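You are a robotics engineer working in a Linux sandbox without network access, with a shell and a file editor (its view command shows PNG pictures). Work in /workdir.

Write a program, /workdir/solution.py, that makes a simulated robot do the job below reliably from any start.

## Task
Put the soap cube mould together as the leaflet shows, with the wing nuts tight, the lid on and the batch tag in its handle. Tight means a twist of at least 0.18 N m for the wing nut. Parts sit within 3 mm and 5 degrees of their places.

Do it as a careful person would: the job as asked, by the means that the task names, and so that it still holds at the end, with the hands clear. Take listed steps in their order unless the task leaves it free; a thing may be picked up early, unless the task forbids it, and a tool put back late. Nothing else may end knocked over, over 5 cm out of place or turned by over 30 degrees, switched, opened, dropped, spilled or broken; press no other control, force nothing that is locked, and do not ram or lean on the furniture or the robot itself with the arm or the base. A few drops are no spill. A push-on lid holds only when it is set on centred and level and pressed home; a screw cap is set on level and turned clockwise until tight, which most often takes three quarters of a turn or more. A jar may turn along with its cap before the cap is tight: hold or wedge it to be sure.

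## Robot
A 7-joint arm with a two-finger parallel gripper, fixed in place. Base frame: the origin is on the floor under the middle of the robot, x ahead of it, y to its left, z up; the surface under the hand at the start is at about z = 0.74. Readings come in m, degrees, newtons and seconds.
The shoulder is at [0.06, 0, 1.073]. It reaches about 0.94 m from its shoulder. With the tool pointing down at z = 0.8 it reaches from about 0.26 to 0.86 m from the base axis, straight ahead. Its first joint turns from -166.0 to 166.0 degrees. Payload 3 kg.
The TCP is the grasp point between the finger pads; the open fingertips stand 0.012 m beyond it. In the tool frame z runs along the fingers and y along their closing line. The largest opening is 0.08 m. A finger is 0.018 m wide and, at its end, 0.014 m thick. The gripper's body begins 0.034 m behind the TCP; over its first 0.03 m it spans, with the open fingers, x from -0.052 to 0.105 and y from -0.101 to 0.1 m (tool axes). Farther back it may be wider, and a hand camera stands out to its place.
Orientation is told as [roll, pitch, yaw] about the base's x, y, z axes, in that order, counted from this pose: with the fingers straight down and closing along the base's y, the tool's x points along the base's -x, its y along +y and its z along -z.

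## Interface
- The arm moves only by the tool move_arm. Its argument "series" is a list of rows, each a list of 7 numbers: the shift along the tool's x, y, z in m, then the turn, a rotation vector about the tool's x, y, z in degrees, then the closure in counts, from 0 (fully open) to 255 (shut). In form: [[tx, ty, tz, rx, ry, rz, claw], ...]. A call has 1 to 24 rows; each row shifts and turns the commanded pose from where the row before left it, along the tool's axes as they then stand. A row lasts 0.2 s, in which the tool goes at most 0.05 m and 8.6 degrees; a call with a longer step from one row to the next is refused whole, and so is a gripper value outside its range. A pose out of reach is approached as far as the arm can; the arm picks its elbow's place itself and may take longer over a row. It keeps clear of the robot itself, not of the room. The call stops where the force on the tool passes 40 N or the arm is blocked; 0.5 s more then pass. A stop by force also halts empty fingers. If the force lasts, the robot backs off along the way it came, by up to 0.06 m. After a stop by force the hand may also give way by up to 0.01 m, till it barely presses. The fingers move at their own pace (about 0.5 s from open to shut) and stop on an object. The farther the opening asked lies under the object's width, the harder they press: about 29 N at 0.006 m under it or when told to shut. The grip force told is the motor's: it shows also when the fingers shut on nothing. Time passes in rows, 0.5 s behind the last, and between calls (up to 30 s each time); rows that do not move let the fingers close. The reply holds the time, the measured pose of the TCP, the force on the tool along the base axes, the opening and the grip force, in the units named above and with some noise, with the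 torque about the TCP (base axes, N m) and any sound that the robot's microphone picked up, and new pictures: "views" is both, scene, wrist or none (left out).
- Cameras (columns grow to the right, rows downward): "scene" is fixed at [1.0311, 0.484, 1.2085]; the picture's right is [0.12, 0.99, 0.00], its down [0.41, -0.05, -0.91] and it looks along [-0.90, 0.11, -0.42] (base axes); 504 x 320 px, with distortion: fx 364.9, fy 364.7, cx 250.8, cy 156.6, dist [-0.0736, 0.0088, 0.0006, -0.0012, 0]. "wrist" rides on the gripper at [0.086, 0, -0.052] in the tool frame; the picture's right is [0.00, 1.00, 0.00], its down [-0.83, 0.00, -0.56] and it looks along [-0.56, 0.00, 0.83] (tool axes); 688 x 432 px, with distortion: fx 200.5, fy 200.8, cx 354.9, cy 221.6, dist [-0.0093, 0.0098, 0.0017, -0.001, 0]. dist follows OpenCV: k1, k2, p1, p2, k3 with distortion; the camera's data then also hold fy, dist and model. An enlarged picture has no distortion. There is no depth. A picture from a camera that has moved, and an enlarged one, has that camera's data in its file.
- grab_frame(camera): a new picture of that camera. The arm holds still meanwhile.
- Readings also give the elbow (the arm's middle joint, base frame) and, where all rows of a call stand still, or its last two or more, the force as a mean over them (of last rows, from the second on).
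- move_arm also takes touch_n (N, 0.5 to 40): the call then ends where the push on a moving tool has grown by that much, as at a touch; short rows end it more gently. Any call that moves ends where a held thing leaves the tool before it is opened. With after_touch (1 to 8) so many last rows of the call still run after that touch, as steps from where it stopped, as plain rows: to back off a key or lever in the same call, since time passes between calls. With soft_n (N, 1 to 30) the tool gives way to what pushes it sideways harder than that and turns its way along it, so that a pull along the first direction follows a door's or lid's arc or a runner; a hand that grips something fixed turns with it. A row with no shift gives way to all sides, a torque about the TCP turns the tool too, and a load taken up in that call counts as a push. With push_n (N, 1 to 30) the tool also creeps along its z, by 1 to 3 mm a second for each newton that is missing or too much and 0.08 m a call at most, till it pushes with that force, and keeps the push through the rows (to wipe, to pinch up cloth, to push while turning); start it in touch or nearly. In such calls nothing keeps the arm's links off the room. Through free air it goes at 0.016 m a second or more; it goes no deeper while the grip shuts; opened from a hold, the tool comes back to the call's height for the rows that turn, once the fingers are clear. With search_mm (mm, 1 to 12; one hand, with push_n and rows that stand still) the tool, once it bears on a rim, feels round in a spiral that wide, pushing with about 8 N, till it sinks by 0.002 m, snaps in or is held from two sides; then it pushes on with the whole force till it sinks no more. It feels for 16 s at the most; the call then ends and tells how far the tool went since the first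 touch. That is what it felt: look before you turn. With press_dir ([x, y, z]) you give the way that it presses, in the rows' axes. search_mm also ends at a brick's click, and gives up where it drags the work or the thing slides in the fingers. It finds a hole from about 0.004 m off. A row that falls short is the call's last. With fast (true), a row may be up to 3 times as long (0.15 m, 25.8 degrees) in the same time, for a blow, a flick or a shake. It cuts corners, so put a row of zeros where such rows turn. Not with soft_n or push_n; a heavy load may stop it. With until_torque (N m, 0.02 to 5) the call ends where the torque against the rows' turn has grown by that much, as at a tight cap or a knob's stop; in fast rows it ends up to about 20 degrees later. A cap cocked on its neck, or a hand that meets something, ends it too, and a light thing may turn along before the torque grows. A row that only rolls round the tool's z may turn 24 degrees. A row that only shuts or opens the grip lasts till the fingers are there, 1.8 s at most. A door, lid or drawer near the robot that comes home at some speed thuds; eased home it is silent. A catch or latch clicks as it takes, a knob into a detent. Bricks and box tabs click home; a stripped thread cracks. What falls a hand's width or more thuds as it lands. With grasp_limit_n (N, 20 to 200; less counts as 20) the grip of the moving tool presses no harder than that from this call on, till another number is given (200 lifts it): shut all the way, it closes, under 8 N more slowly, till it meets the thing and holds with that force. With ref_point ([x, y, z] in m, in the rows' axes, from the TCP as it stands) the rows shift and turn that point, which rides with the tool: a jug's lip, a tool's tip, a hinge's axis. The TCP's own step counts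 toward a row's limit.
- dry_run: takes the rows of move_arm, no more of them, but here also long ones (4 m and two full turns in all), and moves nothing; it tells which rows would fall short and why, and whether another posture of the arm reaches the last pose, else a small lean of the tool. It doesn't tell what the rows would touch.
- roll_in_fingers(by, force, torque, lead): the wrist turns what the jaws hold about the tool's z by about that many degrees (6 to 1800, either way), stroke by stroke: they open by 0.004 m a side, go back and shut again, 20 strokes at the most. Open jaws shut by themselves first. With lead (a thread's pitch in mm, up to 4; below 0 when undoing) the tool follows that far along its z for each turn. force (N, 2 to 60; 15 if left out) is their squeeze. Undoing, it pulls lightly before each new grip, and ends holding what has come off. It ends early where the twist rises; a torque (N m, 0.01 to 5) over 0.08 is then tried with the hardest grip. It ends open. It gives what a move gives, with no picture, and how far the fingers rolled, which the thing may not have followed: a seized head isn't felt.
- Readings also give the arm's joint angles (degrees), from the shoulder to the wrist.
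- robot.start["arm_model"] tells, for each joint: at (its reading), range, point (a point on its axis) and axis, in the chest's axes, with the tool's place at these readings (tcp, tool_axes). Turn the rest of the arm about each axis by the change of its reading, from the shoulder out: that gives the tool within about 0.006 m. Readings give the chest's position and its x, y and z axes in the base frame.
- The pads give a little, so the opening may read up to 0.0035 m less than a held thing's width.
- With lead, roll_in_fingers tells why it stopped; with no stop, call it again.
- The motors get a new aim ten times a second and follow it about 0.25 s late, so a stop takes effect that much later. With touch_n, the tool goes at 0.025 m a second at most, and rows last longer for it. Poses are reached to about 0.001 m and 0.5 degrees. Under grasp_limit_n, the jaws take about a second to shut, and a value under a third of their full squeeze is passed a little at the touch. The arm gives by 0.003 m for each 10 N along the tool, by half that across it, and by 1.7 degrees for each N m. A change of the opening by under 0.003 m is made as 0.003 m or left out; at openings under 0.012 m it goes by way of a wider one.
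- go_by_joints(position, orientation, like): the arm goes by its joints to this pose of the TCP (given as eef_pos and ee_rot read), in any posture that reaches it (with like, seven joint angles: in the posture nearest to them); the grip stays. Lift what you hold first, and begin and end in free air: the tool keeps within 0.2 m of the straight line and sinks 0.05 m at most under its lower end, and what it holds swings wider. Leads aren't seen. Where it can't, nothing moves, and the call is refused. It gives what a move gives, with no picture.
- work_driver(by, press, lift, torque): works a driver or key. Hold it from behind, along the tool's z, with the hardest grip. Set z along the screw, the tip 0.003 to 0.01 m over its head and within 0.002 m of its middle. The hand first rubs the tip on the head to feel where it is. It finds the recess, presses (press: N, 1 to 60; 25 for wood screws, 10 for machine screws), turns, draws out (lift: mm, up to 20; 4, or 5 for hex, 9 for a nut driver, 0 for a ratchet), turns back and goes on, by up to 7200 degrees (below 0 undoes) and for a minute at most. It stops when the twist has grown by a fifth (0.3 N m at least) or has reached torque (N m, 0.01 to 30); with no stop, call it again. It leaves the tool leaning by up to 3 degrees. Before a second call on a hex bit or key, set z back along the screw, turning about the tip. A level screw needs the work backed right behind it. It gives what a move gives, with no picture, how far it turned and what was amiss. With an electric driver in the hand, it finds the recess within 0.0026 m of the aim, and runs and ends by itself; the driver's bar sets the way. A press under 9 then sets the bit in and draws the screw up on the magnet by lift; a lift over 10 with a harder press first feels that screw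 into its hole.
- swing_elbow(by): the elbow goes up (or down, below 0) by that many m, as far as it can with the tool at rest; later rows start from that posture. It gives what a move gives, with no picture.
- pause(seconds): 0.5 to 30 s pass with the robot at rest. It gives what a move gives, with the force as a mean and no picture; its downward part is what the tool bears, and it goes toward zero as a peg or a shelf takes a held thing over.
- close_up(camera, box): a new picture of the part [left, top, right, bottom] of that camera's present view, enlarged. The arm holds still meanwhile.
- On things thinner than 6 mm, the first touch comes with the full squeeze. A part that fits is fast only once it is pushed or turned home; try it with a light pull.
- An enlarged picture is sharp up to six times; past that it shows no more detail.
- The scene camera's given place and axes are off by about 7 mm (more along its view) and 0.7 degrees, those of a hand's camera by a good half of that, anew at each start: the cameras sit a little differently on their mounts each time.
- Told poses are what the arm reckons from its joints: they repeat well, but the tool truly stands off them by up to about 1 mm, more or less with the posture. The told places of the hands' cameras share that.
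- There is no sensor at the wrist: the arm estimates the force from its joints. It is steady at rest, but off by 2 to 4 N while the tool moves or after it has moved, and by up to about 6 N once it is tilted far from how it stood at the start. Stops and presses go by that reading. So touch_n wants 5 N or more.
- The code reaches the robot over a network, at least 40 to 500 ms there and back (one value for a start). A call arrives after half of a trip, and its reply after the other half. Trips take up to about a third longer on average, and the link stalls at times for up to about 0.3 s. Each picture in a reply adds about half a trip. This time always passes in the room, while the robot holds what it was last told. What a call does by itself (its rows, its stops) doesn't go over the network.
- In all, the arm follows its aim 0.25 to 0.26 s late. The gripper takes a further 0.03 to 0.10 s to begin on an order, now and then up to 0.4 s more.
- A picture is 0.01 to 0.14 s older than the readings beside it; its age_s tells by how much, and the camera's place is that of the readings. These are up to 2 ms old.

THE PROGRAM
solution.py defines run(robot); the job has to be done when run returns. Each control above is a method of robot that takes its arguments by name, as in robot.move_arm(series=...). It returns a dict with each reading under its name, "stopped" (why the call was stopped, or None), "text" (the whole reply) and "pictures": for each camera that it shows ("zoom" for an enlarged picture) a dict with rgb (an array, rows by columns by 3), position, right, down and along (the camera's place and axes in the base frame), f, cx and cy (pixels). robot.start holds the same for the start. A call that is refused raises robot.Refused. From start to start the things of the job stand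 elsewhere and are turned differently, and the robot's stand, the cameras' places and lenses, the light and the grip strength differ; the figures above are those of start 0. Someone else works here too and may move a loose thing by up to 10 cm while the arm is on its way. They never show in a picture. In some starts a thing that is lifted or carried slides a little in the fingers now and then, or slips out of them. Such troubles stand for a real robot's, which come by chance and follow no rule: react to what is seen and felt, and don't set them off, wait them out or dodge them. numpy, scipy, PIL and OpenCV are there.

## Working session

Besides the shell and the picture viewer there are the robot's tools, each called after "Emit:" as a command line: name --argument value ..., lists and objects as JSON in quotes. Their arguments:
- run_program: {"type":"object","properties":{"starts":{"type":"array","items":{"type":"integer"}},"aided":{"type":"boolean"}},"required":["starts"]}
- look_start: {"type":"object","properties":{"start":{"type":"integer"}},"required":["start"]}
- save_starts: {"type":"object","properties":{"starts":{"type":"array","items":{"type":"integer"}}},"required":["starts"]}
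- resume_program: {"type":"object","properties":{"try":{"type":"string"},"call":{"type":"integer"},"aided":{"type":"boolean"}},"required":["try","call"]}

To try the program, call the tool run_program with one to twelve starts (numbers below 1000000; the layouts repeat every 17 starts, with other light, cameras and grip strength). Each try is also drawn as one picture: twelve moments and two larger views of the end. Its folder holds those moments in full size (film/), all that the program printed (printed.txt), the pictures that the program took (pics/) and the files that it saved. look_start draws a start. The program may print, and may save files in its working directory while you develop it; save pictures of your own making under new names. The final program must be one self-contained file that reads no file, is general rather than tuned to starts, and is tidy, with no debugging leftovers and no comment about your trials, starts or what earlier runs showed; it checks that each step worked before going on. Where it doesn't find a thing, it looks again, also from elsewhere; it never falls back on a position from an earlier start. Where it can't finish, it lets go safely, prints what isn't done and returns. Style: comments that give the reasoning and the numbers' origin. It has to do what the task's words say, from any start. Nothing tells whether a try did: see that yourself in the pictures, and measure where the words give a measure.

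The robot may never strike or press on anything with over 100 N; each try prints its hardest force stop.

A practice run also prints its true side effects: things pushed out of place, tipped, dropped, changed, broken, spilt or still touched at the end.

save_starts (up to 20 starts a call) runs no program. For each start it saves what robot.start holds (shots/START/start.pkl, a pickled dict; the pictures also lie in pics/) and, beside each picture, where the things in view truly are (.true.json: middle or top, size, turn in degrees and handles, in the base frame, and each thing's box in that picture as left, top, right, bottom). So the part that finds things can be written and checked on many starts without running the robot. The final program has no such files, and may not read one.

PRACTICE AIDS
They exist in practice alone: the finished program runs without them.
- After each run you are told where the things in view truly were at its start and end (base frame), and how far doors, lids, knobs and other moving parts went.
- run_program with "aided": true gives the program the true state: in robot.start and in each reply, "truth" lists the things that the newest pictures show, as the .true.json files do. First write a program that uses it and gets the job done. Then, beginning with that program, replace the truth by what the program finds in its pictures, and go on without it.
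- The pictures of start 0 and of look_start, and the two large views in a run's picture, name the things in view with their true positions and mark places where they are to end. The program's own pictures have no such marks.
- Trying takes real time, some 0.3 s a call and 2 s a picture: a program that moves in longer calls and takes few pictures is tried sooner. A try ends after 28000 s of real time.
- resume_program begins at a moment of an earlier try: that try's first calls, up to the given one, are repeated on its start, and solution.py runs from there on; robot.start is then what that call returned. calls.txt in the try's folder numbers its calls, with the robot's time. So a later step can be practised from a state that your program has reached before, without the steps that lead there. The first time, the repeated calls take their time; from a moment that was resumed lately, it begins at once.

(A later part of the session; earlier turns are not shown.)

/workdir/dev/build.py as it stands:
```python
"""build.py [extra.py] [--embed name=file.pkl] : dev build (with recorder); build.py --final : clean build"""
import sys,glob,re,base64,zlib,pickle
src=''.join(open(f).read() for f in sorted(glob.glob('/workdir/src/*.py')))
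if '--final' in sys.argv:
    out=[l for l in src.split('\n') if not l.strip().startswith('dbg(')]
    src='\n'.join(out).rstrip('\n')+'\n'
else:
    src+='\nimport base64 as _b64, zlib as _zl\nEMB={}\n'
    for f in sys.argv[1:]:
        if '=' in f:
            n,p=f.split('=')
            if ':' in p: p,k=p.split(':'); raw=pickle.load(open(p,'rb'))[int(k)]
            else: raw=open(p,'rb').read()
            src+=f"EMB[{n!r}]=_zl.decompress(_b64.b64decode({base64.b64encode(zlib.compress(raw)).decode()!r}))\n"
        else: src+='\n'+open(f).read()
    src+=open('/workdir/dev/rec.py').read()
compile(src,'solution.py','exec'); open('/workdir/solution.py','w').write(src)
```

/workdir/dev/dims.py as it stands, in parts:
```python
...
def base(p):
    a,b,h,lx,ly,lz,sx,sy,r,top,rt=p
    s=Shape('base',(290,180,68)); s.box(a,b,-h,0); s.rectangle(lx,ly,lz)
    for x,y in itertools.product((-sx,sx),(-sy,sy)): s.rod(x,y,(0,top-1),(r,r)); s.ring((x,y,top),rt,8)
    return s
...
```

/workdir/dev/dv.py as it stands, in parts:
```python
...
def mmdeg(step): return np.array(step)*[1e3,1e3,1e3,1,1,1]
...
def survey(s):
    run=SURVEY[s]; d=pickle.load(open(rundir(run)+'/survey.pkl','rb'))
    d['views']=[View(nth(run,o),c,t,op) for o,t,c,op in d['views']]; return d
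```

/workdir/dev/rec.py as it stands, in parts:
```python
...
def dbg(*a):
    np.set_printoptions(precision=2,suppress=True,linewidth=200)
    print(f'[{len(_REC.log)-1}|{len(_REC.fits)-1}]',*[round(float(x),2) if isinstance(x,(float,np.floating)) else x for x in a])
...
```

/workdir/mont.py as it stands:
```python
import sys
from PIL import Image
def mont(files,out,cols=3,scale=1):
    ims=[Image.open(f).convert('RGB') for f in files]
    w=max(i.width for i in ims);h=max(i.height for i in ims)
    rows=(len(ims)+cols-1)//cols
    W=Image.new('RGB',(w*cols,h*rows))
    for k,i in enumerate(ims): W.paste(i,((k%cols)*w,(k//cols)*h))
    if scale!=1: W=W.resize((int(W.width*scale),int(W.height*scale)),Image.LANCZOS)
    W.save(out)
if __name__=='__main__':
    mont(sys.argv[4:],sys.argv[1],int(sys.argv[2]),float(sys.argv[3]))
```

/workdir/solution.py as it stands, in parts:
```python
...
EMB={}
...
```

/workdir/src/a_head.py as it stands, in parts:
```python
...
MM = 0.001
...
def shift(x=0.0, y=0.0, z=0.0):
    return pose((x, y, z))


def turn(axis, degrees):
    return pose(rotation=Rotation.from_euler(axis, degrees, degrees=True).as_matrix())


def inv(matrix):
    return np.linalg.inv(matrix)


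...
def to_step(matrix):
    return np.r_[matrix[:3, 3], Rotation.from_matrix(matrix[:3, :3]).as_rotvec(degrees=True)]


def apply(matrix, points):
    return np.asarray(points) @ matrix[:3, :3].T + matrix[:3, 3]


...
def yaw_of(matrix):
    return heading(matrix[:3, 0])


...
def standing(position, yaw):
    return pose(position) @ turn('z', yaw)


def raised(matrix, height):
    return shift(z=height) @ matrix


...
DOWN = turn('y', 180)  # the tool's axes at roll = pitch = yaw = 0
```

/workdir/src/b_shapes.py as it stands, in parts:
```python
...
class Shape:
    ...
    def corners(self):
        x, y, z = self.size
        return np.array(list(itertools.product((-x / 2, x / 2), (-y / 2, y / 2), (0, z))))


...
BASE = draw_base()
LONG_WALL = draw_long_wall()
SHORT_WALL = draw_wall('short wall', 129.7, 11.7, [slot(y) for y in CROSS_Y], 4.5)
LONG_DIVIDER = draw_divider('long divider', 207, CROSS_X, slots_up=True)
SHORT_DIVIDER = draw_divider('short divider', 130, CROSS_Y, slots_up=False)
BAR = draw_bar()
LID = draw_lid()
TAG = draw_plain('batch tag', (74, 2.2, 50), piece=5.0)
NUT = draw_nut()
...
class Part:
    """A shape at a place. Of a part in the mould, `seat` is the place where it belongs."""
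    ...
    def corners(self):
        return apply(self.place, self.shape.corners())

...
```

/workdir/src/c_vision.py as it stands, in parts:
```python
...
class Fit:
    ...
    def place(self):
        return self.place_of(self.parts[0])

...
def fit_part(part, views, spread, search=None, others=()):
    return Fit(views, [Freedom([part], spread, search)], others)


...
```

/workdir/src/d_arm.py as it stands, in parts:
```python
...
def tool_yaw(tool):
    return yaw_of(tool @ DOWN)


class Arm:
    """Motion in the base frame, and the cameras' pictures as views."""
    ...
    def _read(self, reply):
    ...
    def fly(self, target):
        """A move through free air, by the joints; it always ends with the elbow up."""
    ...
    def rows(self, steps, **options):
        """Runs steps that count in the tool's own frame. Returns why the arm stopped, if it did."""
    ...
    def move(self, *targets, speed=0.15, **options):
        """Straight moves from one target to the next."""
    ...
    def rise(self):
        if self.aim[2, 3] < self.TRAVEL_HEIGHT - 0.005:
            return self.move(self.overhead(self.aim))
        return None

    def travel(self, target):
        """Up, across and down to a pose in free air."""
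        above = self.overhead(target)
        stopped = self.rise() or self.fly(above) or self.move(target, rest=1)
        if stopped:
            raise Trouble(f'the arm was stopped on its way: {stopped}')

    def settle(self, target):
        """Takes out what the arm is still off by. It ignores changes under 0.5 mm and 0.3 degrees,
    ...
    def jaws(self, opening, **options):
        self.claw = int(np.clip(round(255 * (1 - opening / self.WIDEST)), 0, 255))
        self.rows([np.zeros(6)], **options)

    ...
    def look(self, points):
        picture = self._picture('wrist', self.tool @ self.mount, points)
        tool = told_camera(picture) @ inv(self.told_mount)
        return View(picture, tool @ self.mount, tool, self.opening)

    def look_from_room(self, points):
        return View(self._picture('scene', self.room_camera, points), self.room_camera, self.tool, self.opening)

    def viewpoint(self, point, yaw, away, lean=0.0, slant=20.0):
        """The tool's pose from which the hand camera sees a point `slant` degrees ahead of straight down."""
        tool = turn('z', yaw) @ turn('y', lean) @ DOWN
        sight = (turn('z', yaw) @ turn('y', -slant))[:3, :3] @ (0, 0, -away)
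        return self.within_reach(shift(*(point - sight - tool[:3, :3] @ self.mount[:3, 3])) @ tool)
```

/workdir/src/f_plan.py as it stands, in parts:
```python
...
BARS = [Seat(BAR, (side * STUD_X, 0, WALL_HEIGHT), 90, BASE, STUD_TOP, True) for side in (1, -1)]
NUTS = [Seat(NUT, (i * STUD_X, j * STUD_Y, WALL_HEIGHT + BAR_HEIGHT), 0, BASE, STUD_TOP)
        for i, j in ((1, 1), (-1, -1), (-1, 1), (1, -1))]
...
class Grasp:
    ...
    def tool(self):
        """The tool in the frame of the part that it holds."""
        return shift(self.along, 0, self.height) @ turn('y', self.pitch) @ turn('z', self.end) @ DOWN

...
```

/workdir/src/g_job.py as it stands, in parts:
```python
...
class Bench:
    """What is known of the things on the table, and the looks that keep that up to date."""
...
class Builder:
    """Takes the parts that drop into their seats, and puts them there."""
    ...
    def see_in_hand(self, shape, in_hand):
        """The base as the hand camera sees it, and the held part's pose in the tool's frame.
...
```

View /workdir/m1.png

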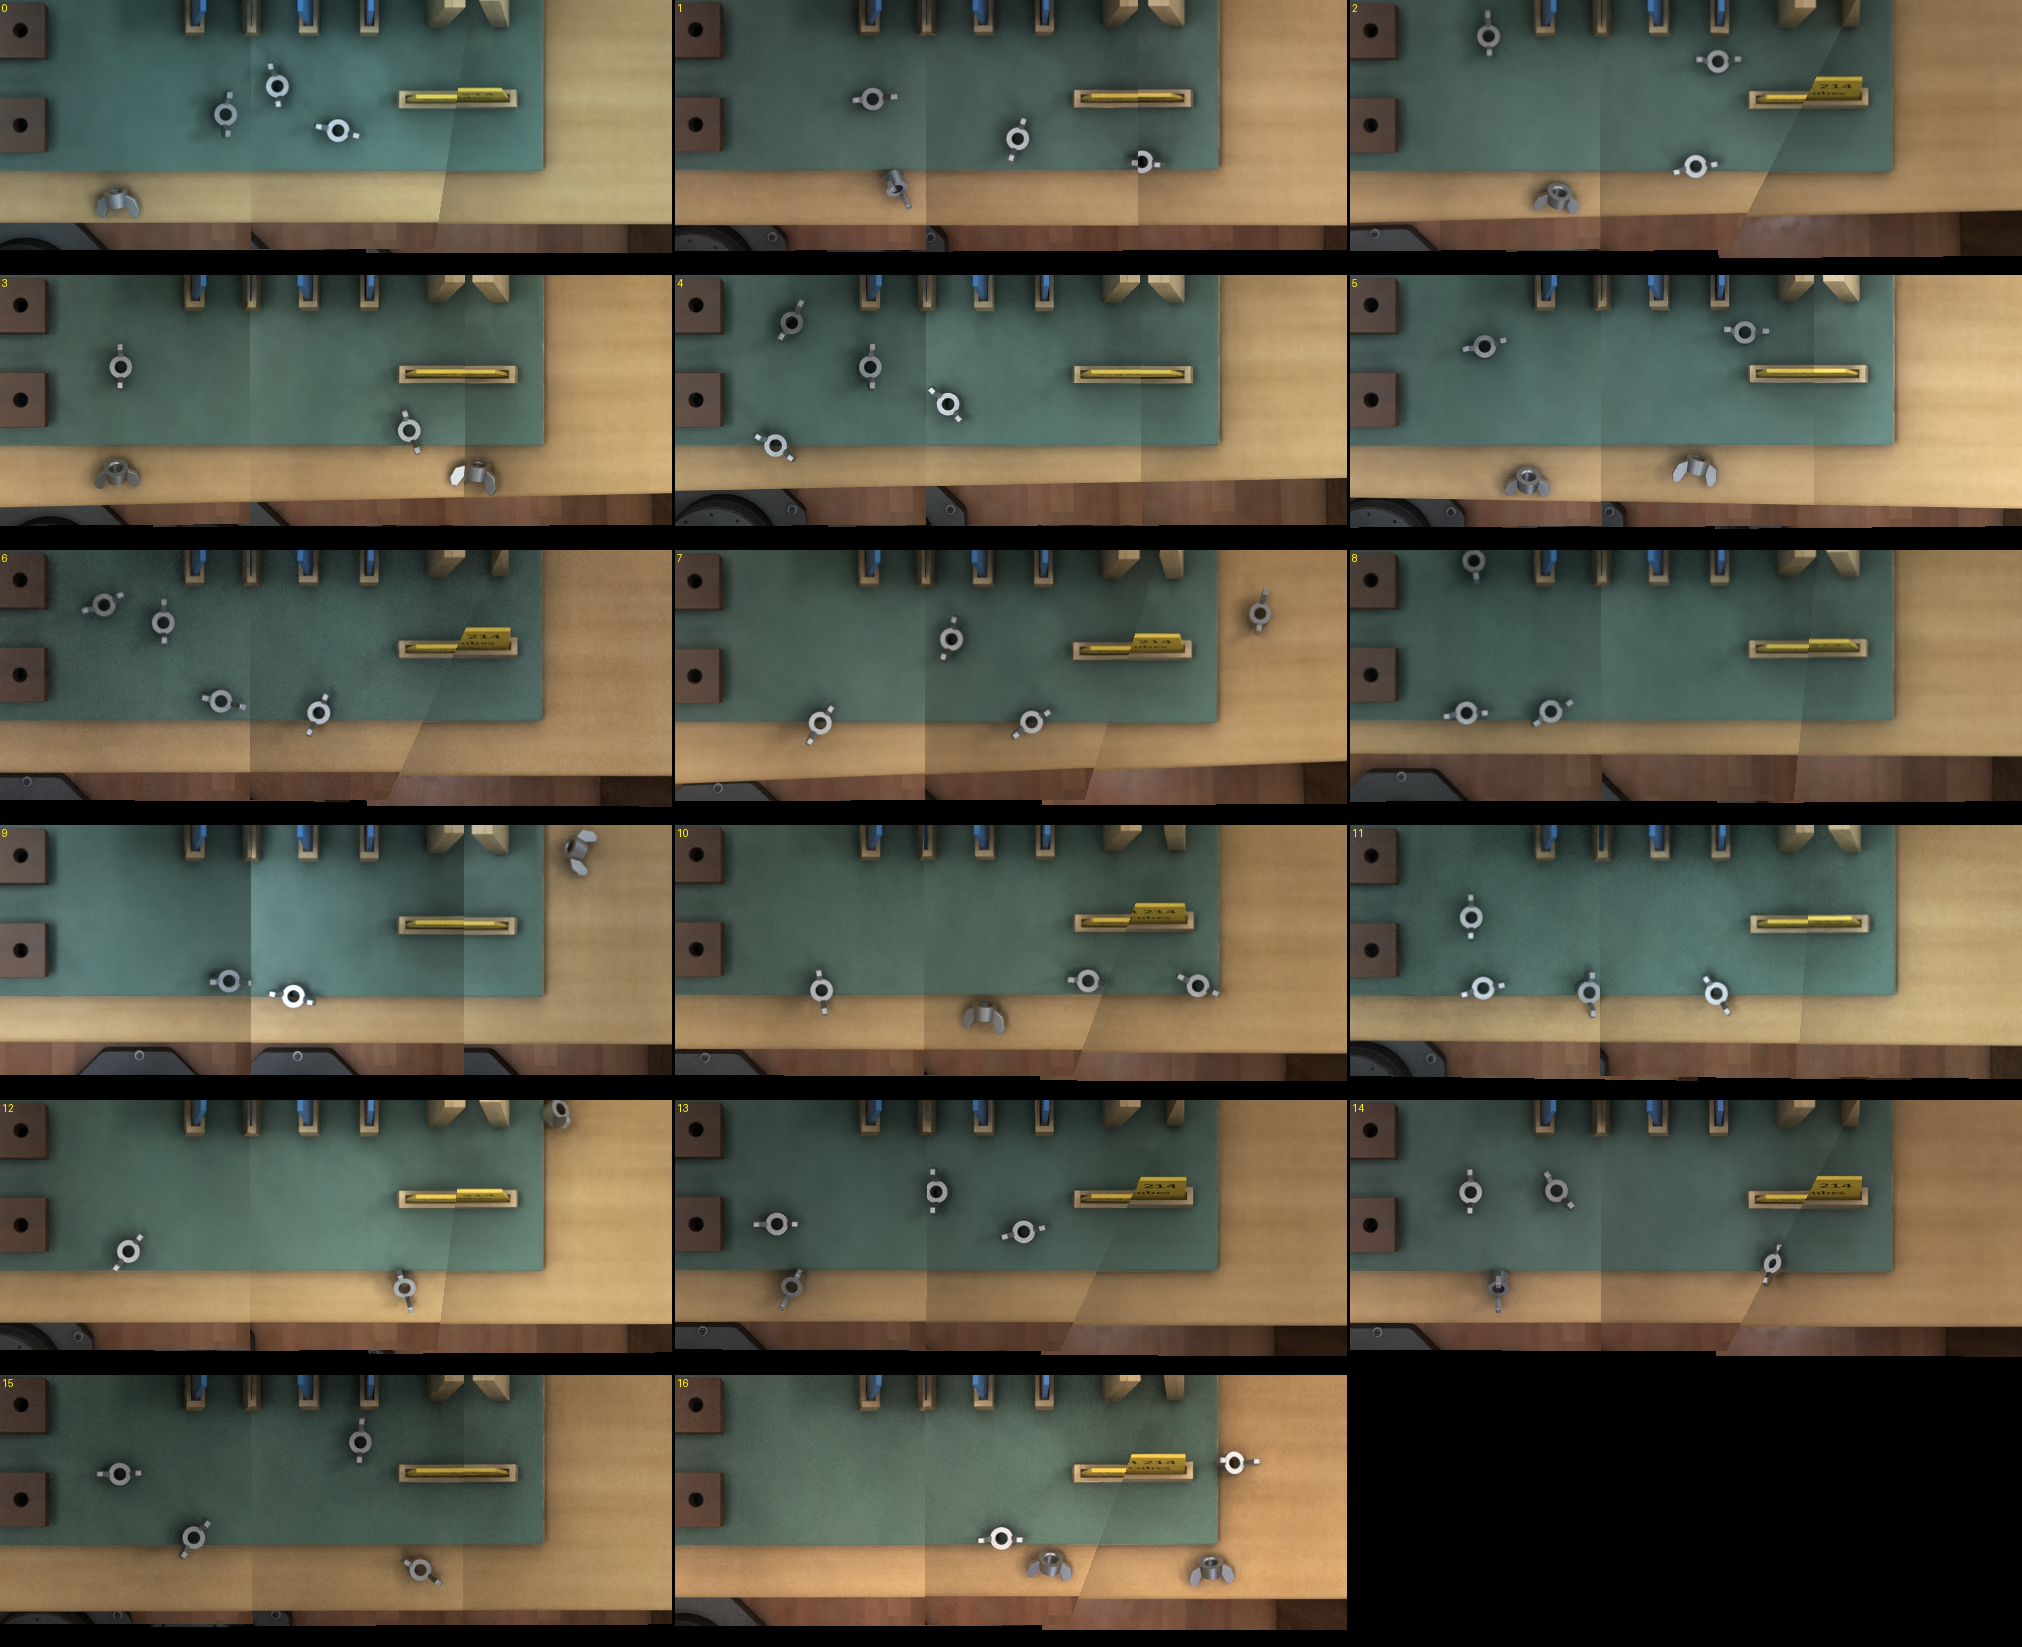

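```bash
cd /workdir
cat > dev/x_t.py <<'E'
def boot(robot):
    st=_pk.loads(EMB['start']); now=robot.start
    st['pictures']['wrist']['rgb']=np.zeros((432,688,3)); st['pictures']['scene']['rgb']=np.zeros((320,504,3))
    robot.start=st; arm=Arm(robot); arm._read(now); arm.aim=arm.tool
    arm.mount,arm.room_camera,base,built,loose=_pk.loads(EMB['state'])
    S={s.name:s for s in (BASE,LONG_WALL,SHORT_WALL,LONG_DIVIDER,SHORT_DIVIDER,BAR,LID,TAG,NUT)}
    bench=Bench(arm); bench.base=base; bench.built=[Part(S[n],p,s) for n,p,s in built]; bench.loose=[Part(S[n],p) for n,p in loose]
    return arm,bench
def run(robot):
    arm,bench=boot(robot); arm.claw=255; base=bench.base
    top=arm.aim; down=raised(top,-.0245)
    arm.move(down,speed=.025,touch_n=10); dbg(arm.tool[:3,3]*1e3)
    for d in ((0,-.8),(.8,0),(-.8,0),(0,.8)):
        if arm.tool[2,3]<.8345: break
        off=shift(d[0]*MM,d[1]*MM,0)
        arm.move(off@raised(down,arm.tool[2,3]-down[2,3]+.003),off@down,speed=.025,touch_n=10); dbg(d,arm.tool[:3,3]*1e3,arm.force)
    arm.jaws(.047); arm.rise()
    bench.built.append(Part(BAR,BARS[1].place,BARS[1].place))
    # close-ups of all four nuts
    for p in ((133,-252,-22),(208,-190,-12),(287,-201,-12)):
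        P=apply(base,np.array(p)*MM); V=[]
        for yaw,lean,slant in ((30,0,25),(150,0,25),(90,15,0)):
            arm.fly(arm.viewpoint(P,yaw,.2,lean,slant)); arm.rows([np.zeros(6)]); V.append(arm.look(P+.03*np.array(list(itertools.product((-1,1),(-1,1),(0,))))))
    nut=Part(NUT,standing((.452,.469,base[2,3]-.02),166))
    fit=fit_part(nut,V,(.003,.003,.002,1,1,5),(.003,.003,0,0,0,10)); dbg('nut',mmdeg(fit.freedoms[0].step),fit.support)
    nut.place=standing(fit.place[:3,3],yaw_of(fit.place))
    # tips grasp
    g=raised(turn('z',-90)@DOWN,.0215); tool=nut.place@g
    arm.travel(raised(tool,.03)); arm.jaws(.042); arm.move(tool,speed=.025,touch_n=8,rest=1); arm.jaws(0); dbg('grip',arm.opening*1e3,arm.force)
    arm.move(raised(tool,.03),speed=.04)
    seat=base@NUTS[3].place
    arm.travel(raised(standing(seat[:3,3],90)@g,.0085+.008))
    held=Part(NUT,arm.tool@inv(g)); arm.look(held.corners()); arm.look_from_room(apply(held.place,2.5*NUT.corners()))
E
python3 dev/build.py start=dev/s011.pkl state=runs/011_start0/state.pkl dev/x_t.py
```

```text
(no output)
```

Emit:
resume_program --try "011_start0" --call 282

```text
start 0: the program ran to its end; ended at 459 s after 44 calls; force stops 0; side effects: wj mould nut0 is still touched; picture: runs/015_start0/film.png
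truly, at the start (base frame, m): cube mould base middle [0.165, 0.67, 0.793], turned 0.0 degrees; long mould wall middle [-0.115, 0.565, 0.774], turned 0.0 degrees; short mould wall middle [0.52, 0.605, 0.774], turned -90.0 degrees; long divider middle [0.46, 0.75, 0.771], turned 0.0 degrees; clamp bar middle [0.165, 0.535, 0.762], turned 90.0 degrees; long mould wall middle [-0.115, 0.51, 0.774], turned 180.0 degrees; short mould wall middle [0.565, 0.605, 0.774], turned 90.0 degrees; long divider middle [0.46, 0.708, 0.771], turned 0.0 degrees; clamp bar middle [0.165, 0.473, 0.762], turned 90.0 degrees; short divider middle [0.35, 0.605, 0.771], turned 90.0 degrees; short divider middle [0.391, 0.605, 0.771], turned 90.0 degrees; short divider middle [0.432, 0.605, 0.771], turned 90.0 degrees; short divider middle [0.473, 0.605, 0.771], turned 90.0 degrees; mould lid middle [-0.167, 0.719, 0.767], turned 18.0 degrees; batch tag middle [0.535, 0.49, 0.774], turned 0.0 degrees; wing nut middle [0.452, 0.469, 0.758], turned 166.0 degrees
truly, at the end (base frame, m): cube mould base middle [0.165, 0.67, 0.793], turned 0.0 degrees; long mould wall middle [0.165, 0.74, 0.794], turned 0.0 degrees; short mould wall middle [0.271, 0.67, 0.794], turned -90.0 degrees; long divider middle [0.165, 0.649, 0.791], turned 0.0 degrees; clamp bar middle [0.29, 0.67, 0.824], turned 0.0 degrees; long mould wall middle [0.165, 0.599, 0.794], turned 180.0 degrees; short mould wall middle [0.059, 0.67, 0.794], turned 90.0 degrees; long divider middle [0.165, 0.69, 0.791], turned 0.0 degrees; short divider middle [0.105, 0.669, 0.791], turned -90.0 degrees; short divider middle [0.146, 0.669, 0.791], turned -90.0 degrees; short divider middle [0.185, 0.67, 0.791], turned 90.0 degrees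; short divider middle [0.226, 0.67, 0.791], turned 90.0 degrees; batch tag middle [0.535, 0.49, 0.774], turned 0.0 degrees; wing nut middle [0.288, 0.6, 0.856], turned 89.0 degrees; wing nut middle [0.371, 0.48, 0.758], turned -93.0 degrees; wing nut middle [0.411, 0.499, 0.758], turned 101.0 degrees
[1|-1]    stopped: stopped in row 5: the force on the tool changed by as much as was asked; the commanded pose now lies on the row's line, as far along as the tool got [ 0.6 -0.8 -2.5] [-0.02  0.14  0.06] 0.04
[1|-1] [ 40.5 670.8 837.2]
[2|-1]    stopped: stopped in row 4: the force on the tool changed by as much as was asked; the commanded pose now lies on the row's line, as far along as the tool got [-0.1 -0.1 -0.2] [0.09 0.05 0.16] 0.04
[2|-1] (0, -0.8) [ 40.5 670.2 836.2] [-0.1 -0.1 -0.2]
[3|-1] (0.8, 0) [ 41.4 670.3 832.9] [ 1.  -1.3  5.6]
[32|0] nut [-0.37  0.22  0.09 -0.54  0.42  0.14] 0.72
[38|0] grip 31.6 [ 0.8  0.9 -1.4]
real s 63 cpu 1
```

```bash
cd /workdir; python3 mont.py m1.png 3 0.9 $(ls runs/015_start0/pics/*zoom.png)
```

```text
(no output)
```

View /workdir/m1.png

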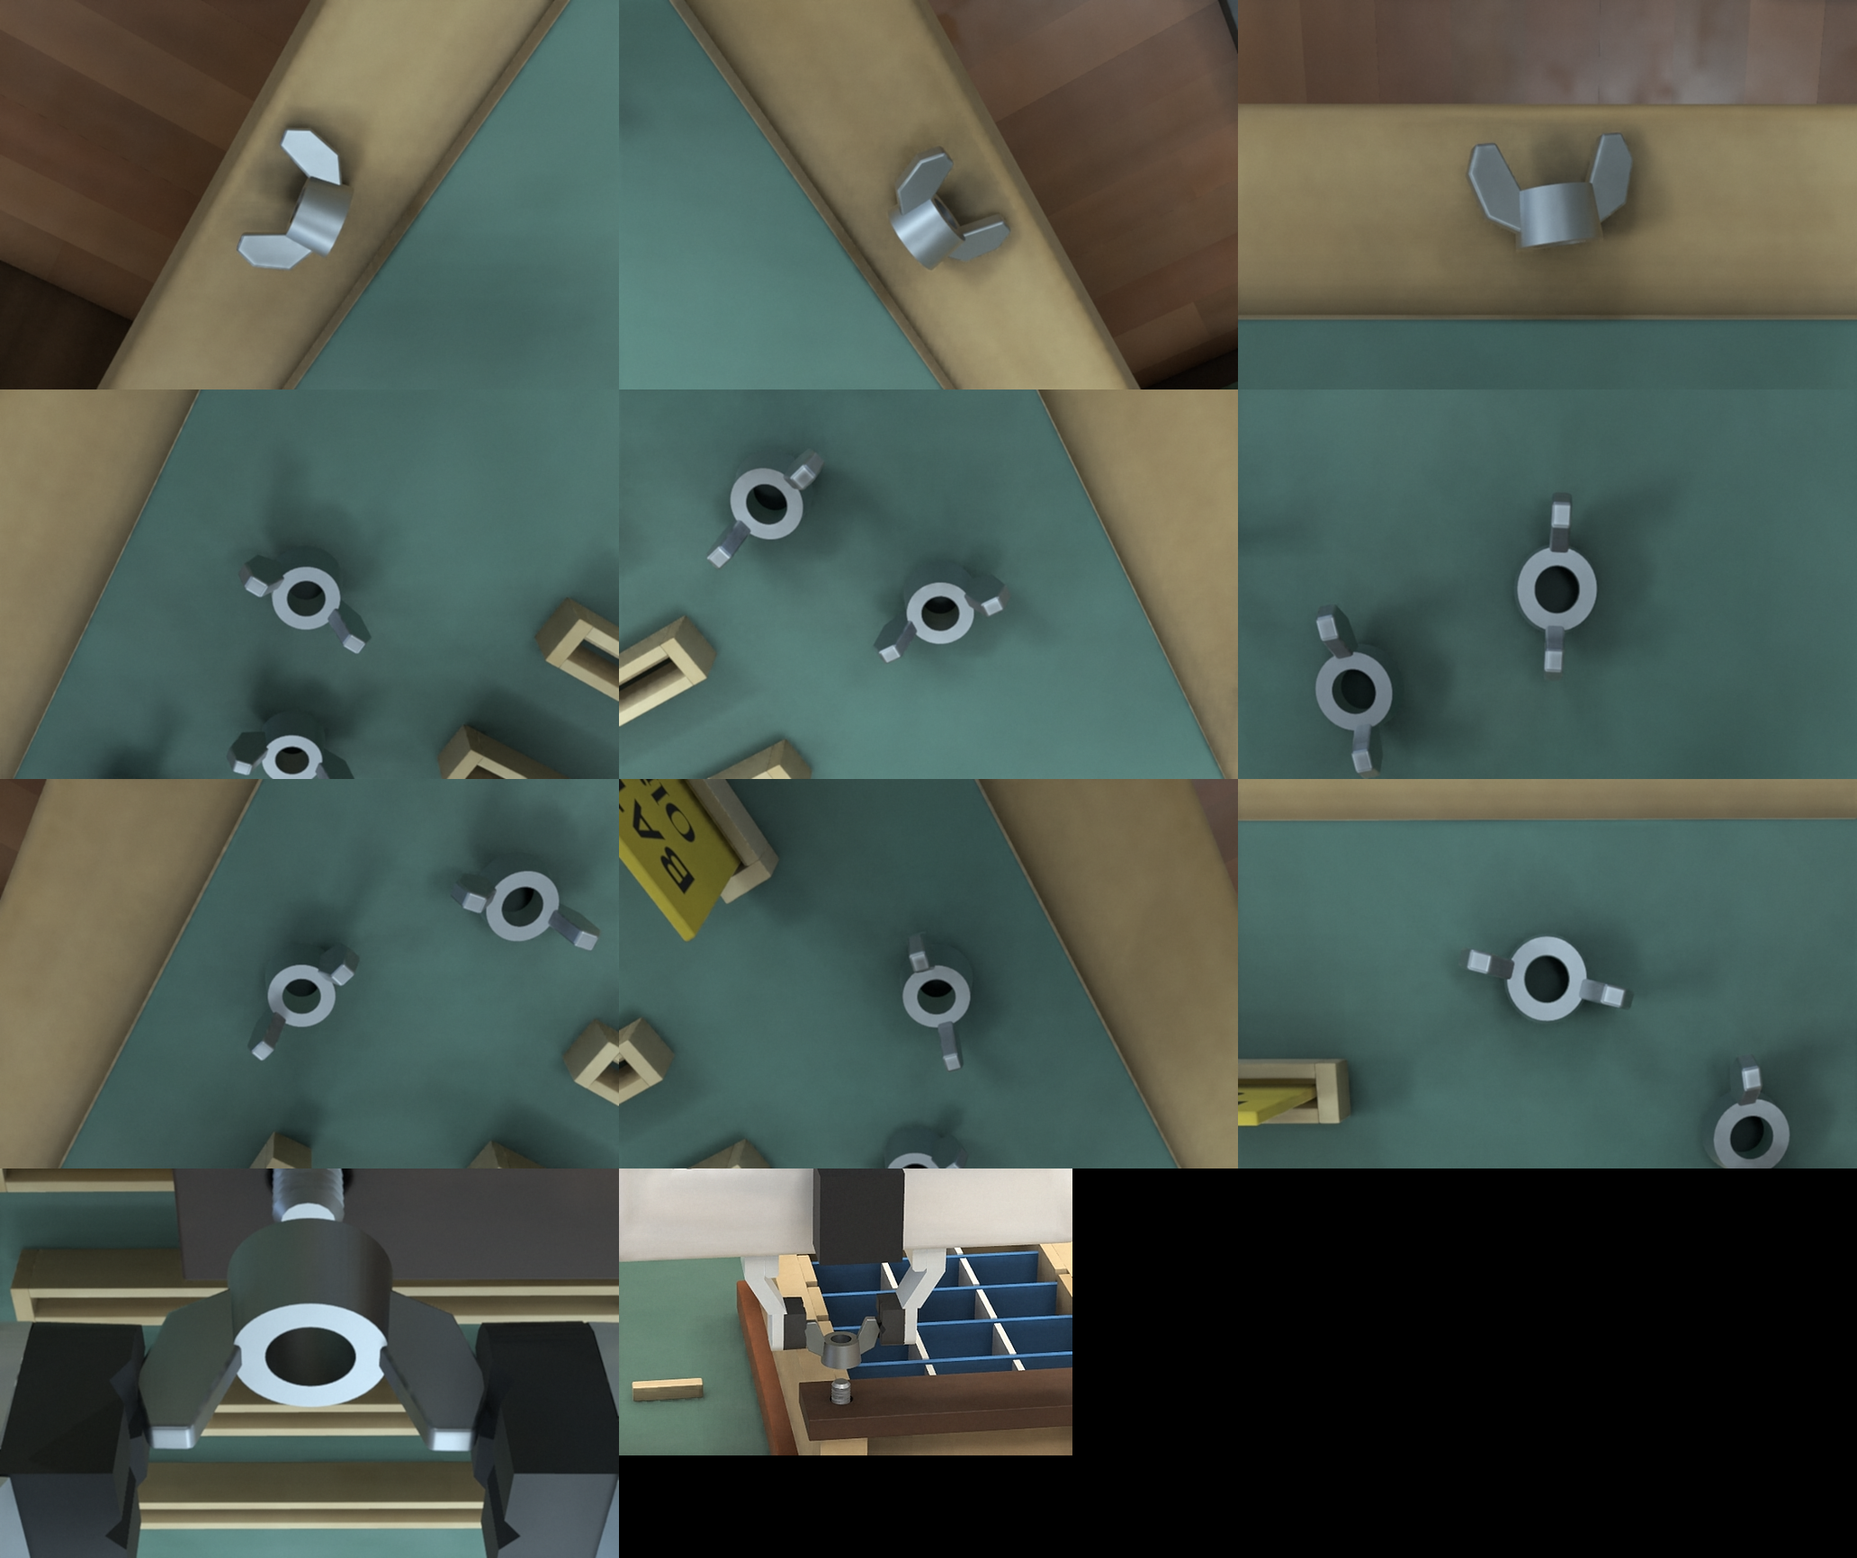

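```bash
cd /workdir; tail -2 runs/015_start0/calls.txt; python3 - <<'E'
s=open('dev/x_t.py').read()
open('dev/x_boot.py','w').write(s[:s.index('def run')])
E
cat > dev/x_t.py <<'E'
def run(robot):
    arm,bench=boot(robot); arm.claw=255
    bench.built.append(Part(BAR,BARS[1].place,BARS[1].place))
    g=raised(turn('z',-90)@DOWN,.0215); B=Builder(arm,bench)
    base,in_hand=B.see_in_hand(NUT,inv(g)); dbg(mmdeg(to_step(g@in_hand)))
    def over(h,yaw=90): return base@raised(NUTS[3].place@turn('z',yaw),h)@inv(in_hand)
    arm.move(over(.0115),rest=1); arm.settle(over(.0115))
    def rep(tag):
        p=inv(base@NUTS[3].place)@arm.tool@in_hand; dbg(tag,p[:3,3]*1e3,round(yaw_of(p)),arm.force,arm.torque,arm.opening*1e3,arm.reply['text'].split('\n')[-1][:100] if 'chest' not in arm.reply['text'].split('\n')[-1] else '')
    rep('above')
    arm.move(over(.002),speed=.01,touch_n=6); rep('touch')
    pts=apply(base@NUTS[3].place,2*NUT.corners())
    arm.look_from_room(pts)
    arm.rows([np.array([0,0,.001,0,0,0]),np.zeros(6),np.zeros(6)]); rep('press')
    for k in range(6):
        arm.rows([np.array([0,0,0,0,0,15.])]*2+[np.zeros(6)]*3); rep('turn')
    arm.look_from_room(pts)
    arm.jaws(.042); rep('open')
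    arm.look_from_room(pts); arm.look(pts)
E
python3 dev/build.py start=dev/s011.pkl state=runs/011_start0/state.pkl dev/x_boot.py dev/x_t.py
```

```text
325 458.9 s close_up
326 459.0 s close_up
```

Emit:
resume_program --try "015_start0" --call 324

```text
start 0: the program ran to its end; ended at 475 s after 18 calls; force stops 0; side effects: none; picture: runs/016_start0/film.png
truly, at the start (base frame, m): cube mould base middle [0.165, 0.67, 0.793], turned 0.0 degrees; long mould wall middle [-0.115, 0.565, 0.774], turned 0.0 degrees; short mould wall middle [0.52, 0.605, 0.774], turned -90.0 degrees; long divider middle [0.46, 0.75, 0.771], turned 0.0 degrees; clamp bar middle [0.165, 0.535, 0.762], turned 90.0 degrees; long mould wall middle [-0.115, 0.51, 0.774], turned 180.0 degrees; short mould wall middle [0.565, 0.605, 0.774], turned 90.0 degrees; long divider middle [0.46, 0.708, 0.771], turned 0.0 degrees; clamp bar middle [0.165, 0.473, 0.762], turned 90.0 degrees; short divider middle [0.35, 0.605, 0.771], turned 90.0 degrees; short divider middle [0.391, 0.605, 0.771], turned 90.0 degrees; short divider middle [0.432, 0.605, 0.771], turned 90.0 degrees; short divider middle [0.473, 0.605, 0.771], turned 90.0 degrees; mould lid middle [-0.167, 0.719, 0.767], turned 18.0 degrees; batch tag middle [0.535, 0.49, 0.774], turned 0.0 degrees; wing nut middle [0.452, 0.469, 0.758], turned 166.0 degrees
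truly, at the end (base frame, m): cube mould base middle [0.166, 0.67, 0.793], turned 0.0 degrees; long mould wall middle [0.166, 0.74, 0.794], turned 0.0 degrees; short mould wall middle [0.271, 0.671, 0.794], turned -90.0 degrees; long divider middle [0.166, 0.649, 0.791], turned 0.0 degrees; clamp bar middle [0.291, 0.67, 0.824], turned 0.0 degrees; long mould wall middle [0.166, 0.599, 0.794], turned -180.0 degrees; short mould wall middle [0.06, 0.669, 0.794], turned 90.0 degrees; long divider middle [0.166, 0.69, 0.791], turned 0.0 degrees; clamp bar middle [0.042, 0.669, 0.824], turned 0.0 degrees; short divider middle [0.105, 0.669, 0.791], turned -90.0 degrees; short divider middle [0.146, 0.669, 0.791], turned -90.0 degrees; short divider middle [0.186, 0.67, 0.791], turned 90.0 degrees; short divider middle [0.226, 0.67, 0.791], turned 90.0 degrees; mould lid middle [-0.167, 0.719, 0.767], turned 18.0 degrees; batch tag middle [0.535, 0.49, 0.774], turned 0.0 degrees; wing nut middle [0.29, 0.6, 0.846], turned 1.0 degrees
[2|0]   mould [ 0.09 -0.58  0.13 -0.07 -0.05 -0.01] 0.87 | part [ 1.77  0.07 -0.26 -0.24  0.03 -0.07] 0.86 (np.float64(112.00591658957453), np.int64(130))
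[2|1]   mould [ 0.08 -0.6   0.17 -0.1  -0.07 -0.02] 0.87 | part [ 2.03  0.07 -0.37 -0.25 -0.35 -0.06] 0.86 (np.float64(111.675373611759), np.int64(130))
[2|1] [ 0.16  1.78  0.26  0.03 -0.24  0.07]
[3|1]    settle [-0.05 -0.2  -0.72  0.11 -0.08 -0.05]
[4|1]    settle [ 0.15  0.1   0.88  0.21 -0.08 -0.05]
[5|1] above [-0.34  0.19 11.17] 90 [ 0.2  0.4 -1. ] [0.03 0.02 0.15] 31.6 
[6|1]    stopped: stopped in row 4: the force on the tool changed by as much as was asked; the commanded pose now lies on the row's line, as far along as the tool got [ 1.3 -0.1  0.3] [0.12 0.13 0.18] 0.03
[6|1] touch [-0.64 -0.3   7.07] 90 [ 1.3 -0.1  0.3] [0.12 0.13 0.18] 31.6 stopped in row 4: the force on the tool changed by as much as was asked; the commanded pose now lies
[8|1] press [-0.64 -0.31  7.07] 90 [ 1.1 -0.4  2.4] [0.12 0.14 0.17] 31.6 
[9|1] turn [-0.49 -0.11  6.88] 60 [-2.1 -4.8  2.7] [ 0.12 -0.08  0.27] 31.6 
[10|1] turn [-0.48 -0.19  6.77] 30 [-0.8 -4.9  3. ] [-0.17  0.31  0.13] 31.6 
[11|1] turn [ 0.11 -0.19  6.67] 1 [-5.3 -7.5  2.6] [0.04 0.22 0.09] 31.6 
[12|1] turn [0.35 0.25 6.67] 1 [-3.1 -5.5  1.4] [0.16 0.13 0.09] 31.6 
[13|1] turn [0.35 0.25 6.67] 1 [-2.9 -5.4  1.7] [0.12 0.17 0.07] 31.6 
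[14|1] turn [0.35 0.25 6.67] 1 [-3.  -5.4  1.6] [0.12 0.13 0.09] 31.6 
[16|1] open [0.35 0.35 6.67] 1 [ 0.  -1.  -1.1] [ 0.19 -0.01  0.08] 41.5 
real s 56 cpu 2
```

```bash
cd /workdir; tail -2 runs/016_start0/calls.txt; cat > dev/x_t.py <<'E'
def run(robot):
    arm,bench=boot(robot); arm.claw=121
    seat=bench.base@NUTS[3].place; pts=apply(seat,2*NUT.corners())
    def rep(tag): dbg(tag,arm.tool[:3,3]*1e3,round(tool_yaw(arm.tool),1),arm.joints[6],arm.force,arm.torque,arm.opening*1e3,arm.reply['t'],arm.reply['text'].split('\n')[-1][:100] if 'chest' not in arm.reply['text'].split('\n')[-1] else '')
    def spin(a): n=int(np.ceil(abs(a)/23.9)); return [np.array([0,0,0,0,0,a/n])]*n
    Z=lambda d:[np.array([0,0,d,0,0,0])]
    rep('start'); h=arm.tool[2,3]-(seat[2,3]+.0223)
    arm.rows(Z(h-.02)+Z(0)); arm.jaws(.0195); arm.rows(spin(-270)+Z(0)); rep('back'); 
    a=270
    for k in range(16):
        arm.rows(Z(.01)*2+Z(0)); rep('down')
        st=arm.rows(spin(a),until_torque=.3); rep('turned')
        if k%3==0 or st: arm.look_from_room(pts)
        if st: break
        a=210
        arm.rows(spin(-10)+Z(-.02)+Z(0)+spin(-200)+Z(0))
    arm.rows(Z(0)*3); rep('rest')
E
python3 dev/build.py start=dev/s011.pkl state=runs/011_start0/state.pkl dev/x_boot.py dev/x_t.py
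```

```text
341 474.7 s close_up
342 474.8 s close_up
```

Emit:
resume_program --try "016_start0" --call 340

```text
start 0: the program ran to its end; ended at 591 s after 58 calls; force stops 1, the hardest at 43 N; side effects: none; picture: runs/017_start0/film.png
truly, at the start (base frame, m): cube mould base middle [0.165, 0.67, 0.793], turned 0.0 degrees; long mould wall middle [-0.115, 0.565, 0.774], turned 0.0 degrees; short mould wall middle [0.52, 0.605, 0.774], turned -90.0 degrees; long divider middle [0.46, 0.75, 0.771], turned 0.0 degrees; clamp bar middle [0.165, 0.535, 0.762], turned 90.0 degrees; long mould wall middle [-0.115, 0.51, 0.774], turned 180.0 degrees; short mould wall middle [0.565, 0.605, 0.774], turned 90.0 degrees; long divider middle [0.46, 0.708, 0.771], turned 0.0 degrees; clamp bar middle [0.165, 0.473, 0.762], turned 90.0 degrees; short divider middle [0.35, 0.605, 0.771], turned 90.0 degrees; short divider middle [0.391, 0.605, 0.771], turned 90.0 degrees; short divider middle [0.432, 0.605, 0.771], turned 90.0 degrees; short divider middle [0.473, 0.605, 0.771], turned 90.0 degrees; mould lid middle [-0.167, 0.719, 0.767], turned 18.0 degrees; batch tag middle [0.535, 0.49, 0.774], turned 0.0 degrees; wing nut middle [0.452, 0.469, 0.758], turned 166.0 degrees
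truly, at the end (base frame, m): cube mould base middle [0.166, 0.67, 0.793], turned 0.0 degrees; long mould wall middle [0.166, 0.74, 0.794], turned 0.0 degrees; short mould wall middle [0.272, 0.671, 0.794], turned -90.0 degrees; long divider middle [0.166, 0.649, 0.791], turned 0.0 degrees; clamp bar middle [0.291, 0.67, 0.824], turned 0.0 degrees; long mould wall middle [0.166, 0.599, 0.794], turned -180.0 degrees; short mould wall middle [0.06, 0.669, 0.794], turned 90.0 degrees; long divider middle [0.166, 0.69, 0.791], turned 0.0 degrees; clamp bar middle [0.042, 0.669, 0.824], turned 0.0 degrees; short divider middle [0.105, 0.669, 0.791], turned -90.0 degrees; short divider middle [0.146, 0.669, 0.791], turned -90.0 degrees; short divider middle [0.186, 0.67, 0.791], turned 90.0 degrees; short divider middle [0.226, 0.67, 0.791], turned 90.0 degrees; mould lid middle [-0.167, 0.719, 0.767], turned 18.0 degrees; batch tag middle [0.535, 0.49, 0.774], turned 0.0 degrees; wing nut middle [0.291, 0.6, 0.845], turned -66.0 degrees
he hardest at 43 N
[28|-1] down [291.5 599.9 867.8] 121.2 -88.7 [-0.9  1.  -1.9] [-0.09 -0.08  0.1 ] 19.4 529.3 stops so far: 1, the hardest at 43 N
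[29|-1] turned [291.1 599.8 867.7] -88.7 118.8 [ 1.8 -0.9  0. ] [ 0.15  0.15 -0.01] 19.4 532.1 stops so far: 1, the hardest at 43 N
[31|-1] down [291.  599.6 867.5] 121.2 -88.6 [-0.2 -0.2 -1.7] [0.07 0.05 0.17] 19.4 536.4 stops so far: 1, the hardest at 43 N
[32|-1] turned [291.3 599.8 867.8] -89.3 119.4 [-0.6 -0.4  2.2] [ 0.   -0.11  0.05] 19.4 538.8 stops so far: 1, the hardest at 43 N
[34|-1] down [291.1 600.1 867.9] 121.4 -88.6 [-2.3 -0.4 -0.1] [ 0.12 -0.24  0.09] 19.4 543.1 stops so far: 1, the hardest at 43 N
[35|-1] turned [291.8 599.4 868.2] -89.2 119.4 [ 0.3 -0.2 -0.9] [-0.07  0.04  0.  ] 19.4 545.9 stops so far: 1, the hardest at 43 N
[38|-1] down [291.4 599.9 867.6] 121.4 -88.7 [-1.  -1.2  0.3] [ 0.23 -0.16  0.18] 19.4 550.4 stops so far: 1, the hardest at 43 N
[39|-1] turned [291.1 599.9 867.5] -89.0 119.1 [-0.9 -1.4 -0.2] [ 0.19 -0.08  0.19] 19.4 552.8 stops so far: 1, the hardest at 43 N
[41|-1] down [291.  599.6 867.8] 121.5 -88.8 [-0.9 -0.9  0.2] [ 0.23 -0.08  0.16] 19.4 557.1 stops so far: 1, the hardest at 43 N
[42|-1] turned [291.2 599.4 867.6] -88.9 119.1 [0.3 1.  0.2] [ 0.01 -0.03  0.11] 19.4 559.5 stops so far: 1, the hardest at 43 N
[44|-1] down [291.5 599.9 867.5] 121.4 -88.6 [-0.2  0.5 -0.3] [-0.03 -0.11  0.31] 19.4 563.8 stops so far: 1, the hardest at 43 N
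[45|-1] turned [290.7 599.8 867.1] -88.9 119.2 [-0.9 -0.8  0. ] [ 0.15 -0.13  0.04] 19.4 566.2 stops so far: 1, the hardest at 43 N
[48|-1] down [291.1 600.3 867.6] 121.3 -88.4 [ 0.2 -2.3 -1.3] [0.32 0.   0.14] 19.4 570.7 stops so far: 1, the hardest at 43 N
[49|-1] turned [291.2 599.8 867.9] -88.9 119.1 [ 0.6 -0.6 -1.6] [0.15 0.05 0.05] 19.4 573.0 stops so far: 1, the hardest at 43 N
[51|-1] down [291.2 599.7 867.9] 121.5 -88.7 [ 1.4  0.2 -0.3] [0.07 0.04 0.07] 19.4 577.4 stops so far: 1, the hardest at 43 N
[52|-1] turned [291.3 599.9 867.7] -89.2 119.4 [-0.8 -1.1 -1.7] [ 0.24 -0.12  0.02] 19.4 579.8 stops so far: 1, the hardest at 43 N
[54|-1] down [291.5 599.8 868. ] 121.4 -88.7 [ 0.6 -1.5 -0.5] [0.14 0.05 0.15] 19.4 584.1 stops so far: 1, the hardest at 43 N
[55|-1] turned [291.6 599.7 867.8] -89.2 119.4 [ 0.2  0.  -1. ] [0.01 0.01 0.11] 19.4 586.5 stops so far: 1, the hardest at 43 N
[58|-1] rest [291.1 599.3 887.4] 121.3 -88.1 [ 0.7 -1.9 -2. ] [0.26 0.07 0.08] 19.4 590.9 stops so far: 1, the hardest at 43 N
real s 107 cpu 1
```

```bash
cd /workdir; head -18 runs/017_start0/printed.txt | cut -c1-260; python3 mont.py m1.png 3 1 $(ls runs/017_start0/pics/*zoom.png)
```

```text
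[0|-1] start [290.5 598.4 858. ] -89.1 118.9 [ 0.  -1.  -1.1] [ 0.19 -0.01  0.08] 41.5 474.6 
[3|-1] back [291.3 599.3 867. ] -179.0 -148.7 [ 1.2  0.1 -0.2] [0.05 0.17 0.16] 19.7 479.5 
[4|-1] down [290.8 598.9 847. ] -178.9 -149.0 [ 1.7  0.4 -1.6] [-0.08  0.17  0.16] 19.7 480.7 
[5|-1] turned [291.2 599.1 847.2] -89.2 119.1 [-0.6  0.6 -1.9] [-0.09 -0.03  0.13] 20.1 483.7 
[8|-1]    stopped: stopped in row 3: the force on the tool passed its limit at 43 N (the readings are from after the stop); the commanded pose is now the measured one [-1.3 -1.   6.2] [-0.11  0.04  0.07] 0.02
[8|-1] down [290.9 600.1 867.8] 121.4 -90.3 [-1.3 -1.   6.2] [-0.11  0.04  0.07] 20.1 488.3 stopped in row 3: the force on the tool passed its limit at 43 N (the readings are from after the st
[9|-1] turned [290.9 599.7 867.9] -89.1 118.9 [ 0.7 -0.4 -0.4] [0.17 0.09 0.02] 19.4 491.1 stops so far: 1, the hardest at 43 N
[11|-1] down [291.  599.7 867.7] 121.1 -89.9 [ 0.2 -2.8  0.4] [ 0.33 -0.06  0.13] 19.4 495.4 stops so far: 1, the hardest at 43 N
[12|-1] turned [291.5 599.6 868.2] -89.3 119.3 [-0.3  0.  -0.5] [ 0.08 -0.05  0.13] 19.4 497.8 stops so far: 1, the hardest at 43 N
[14|-1] down [291.  599.4 867.3] 121.2 -89.7 [-0.6  0.6 -0.6] [ 0.   -0.07  0.24] 19.4 502.2 stops so far: 1, the hardest at 43 N
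[15|-1] turned [290.8 600.  867.9] -89.1 119.2 [-0.7 -1.9 -0.2] [ 0.42 -0.07  0.06] 19.4 504.6 stops so far: 1, the hardest at 43 N
[18|-1] down [291.4 599.8 867.9] 121.1 -89.3 [-0.6  1.4 -1.1] [ 0.11 -0.08  0.13] 19.4 509.0 stops so far: 1, the hardest at 43 N
[19|-1] turned [290.6 600.5 867.7] -89.2 119.2 [-2.   2.2  0.3] [-0.09 -0.2   0.06] 19.4 511.4 stops so far: 1, the hardest at 43 N
[21|-1] down [291.6 599.7 868.3] 121.3 -89.2 [0.6 1.5 0.2] [-0.22  0.    0.18] 19.4 515.7 stops so far: 1, the hardest at 43 N
[22|-1] turned [291.4 599.3 867.8] -89.1 119.1 [ 0.3  0.4 -2.2] [0.11 0.   0.08] 19.4 518.1 stops so far: 1, the hardest at 43 N
[24|-1] down [291.3 599.7 867.6] 121.3 -88.9 [ 0.8  2.  -1.2] [-0.14  0.1   0.13] 19.4 522.5 stops so far: 1, the hardest at 43 N
[25|-1] turned [290.3 599.9 867.7] -89.2 119.3 [ 0.2 -0.1 -1.7] [0.08 0.02 0.04] 19.4 524.8 stops so far: 1, the hardest at 43 N
[28|-1] down [291.5 599.9 867.8] 121.2 -88.7 [-0.9  1.  -1.9] [-0.09 -0.08  0.1 ] 19.4 529.3 stops so far: 1, the hardest at 43 N
```

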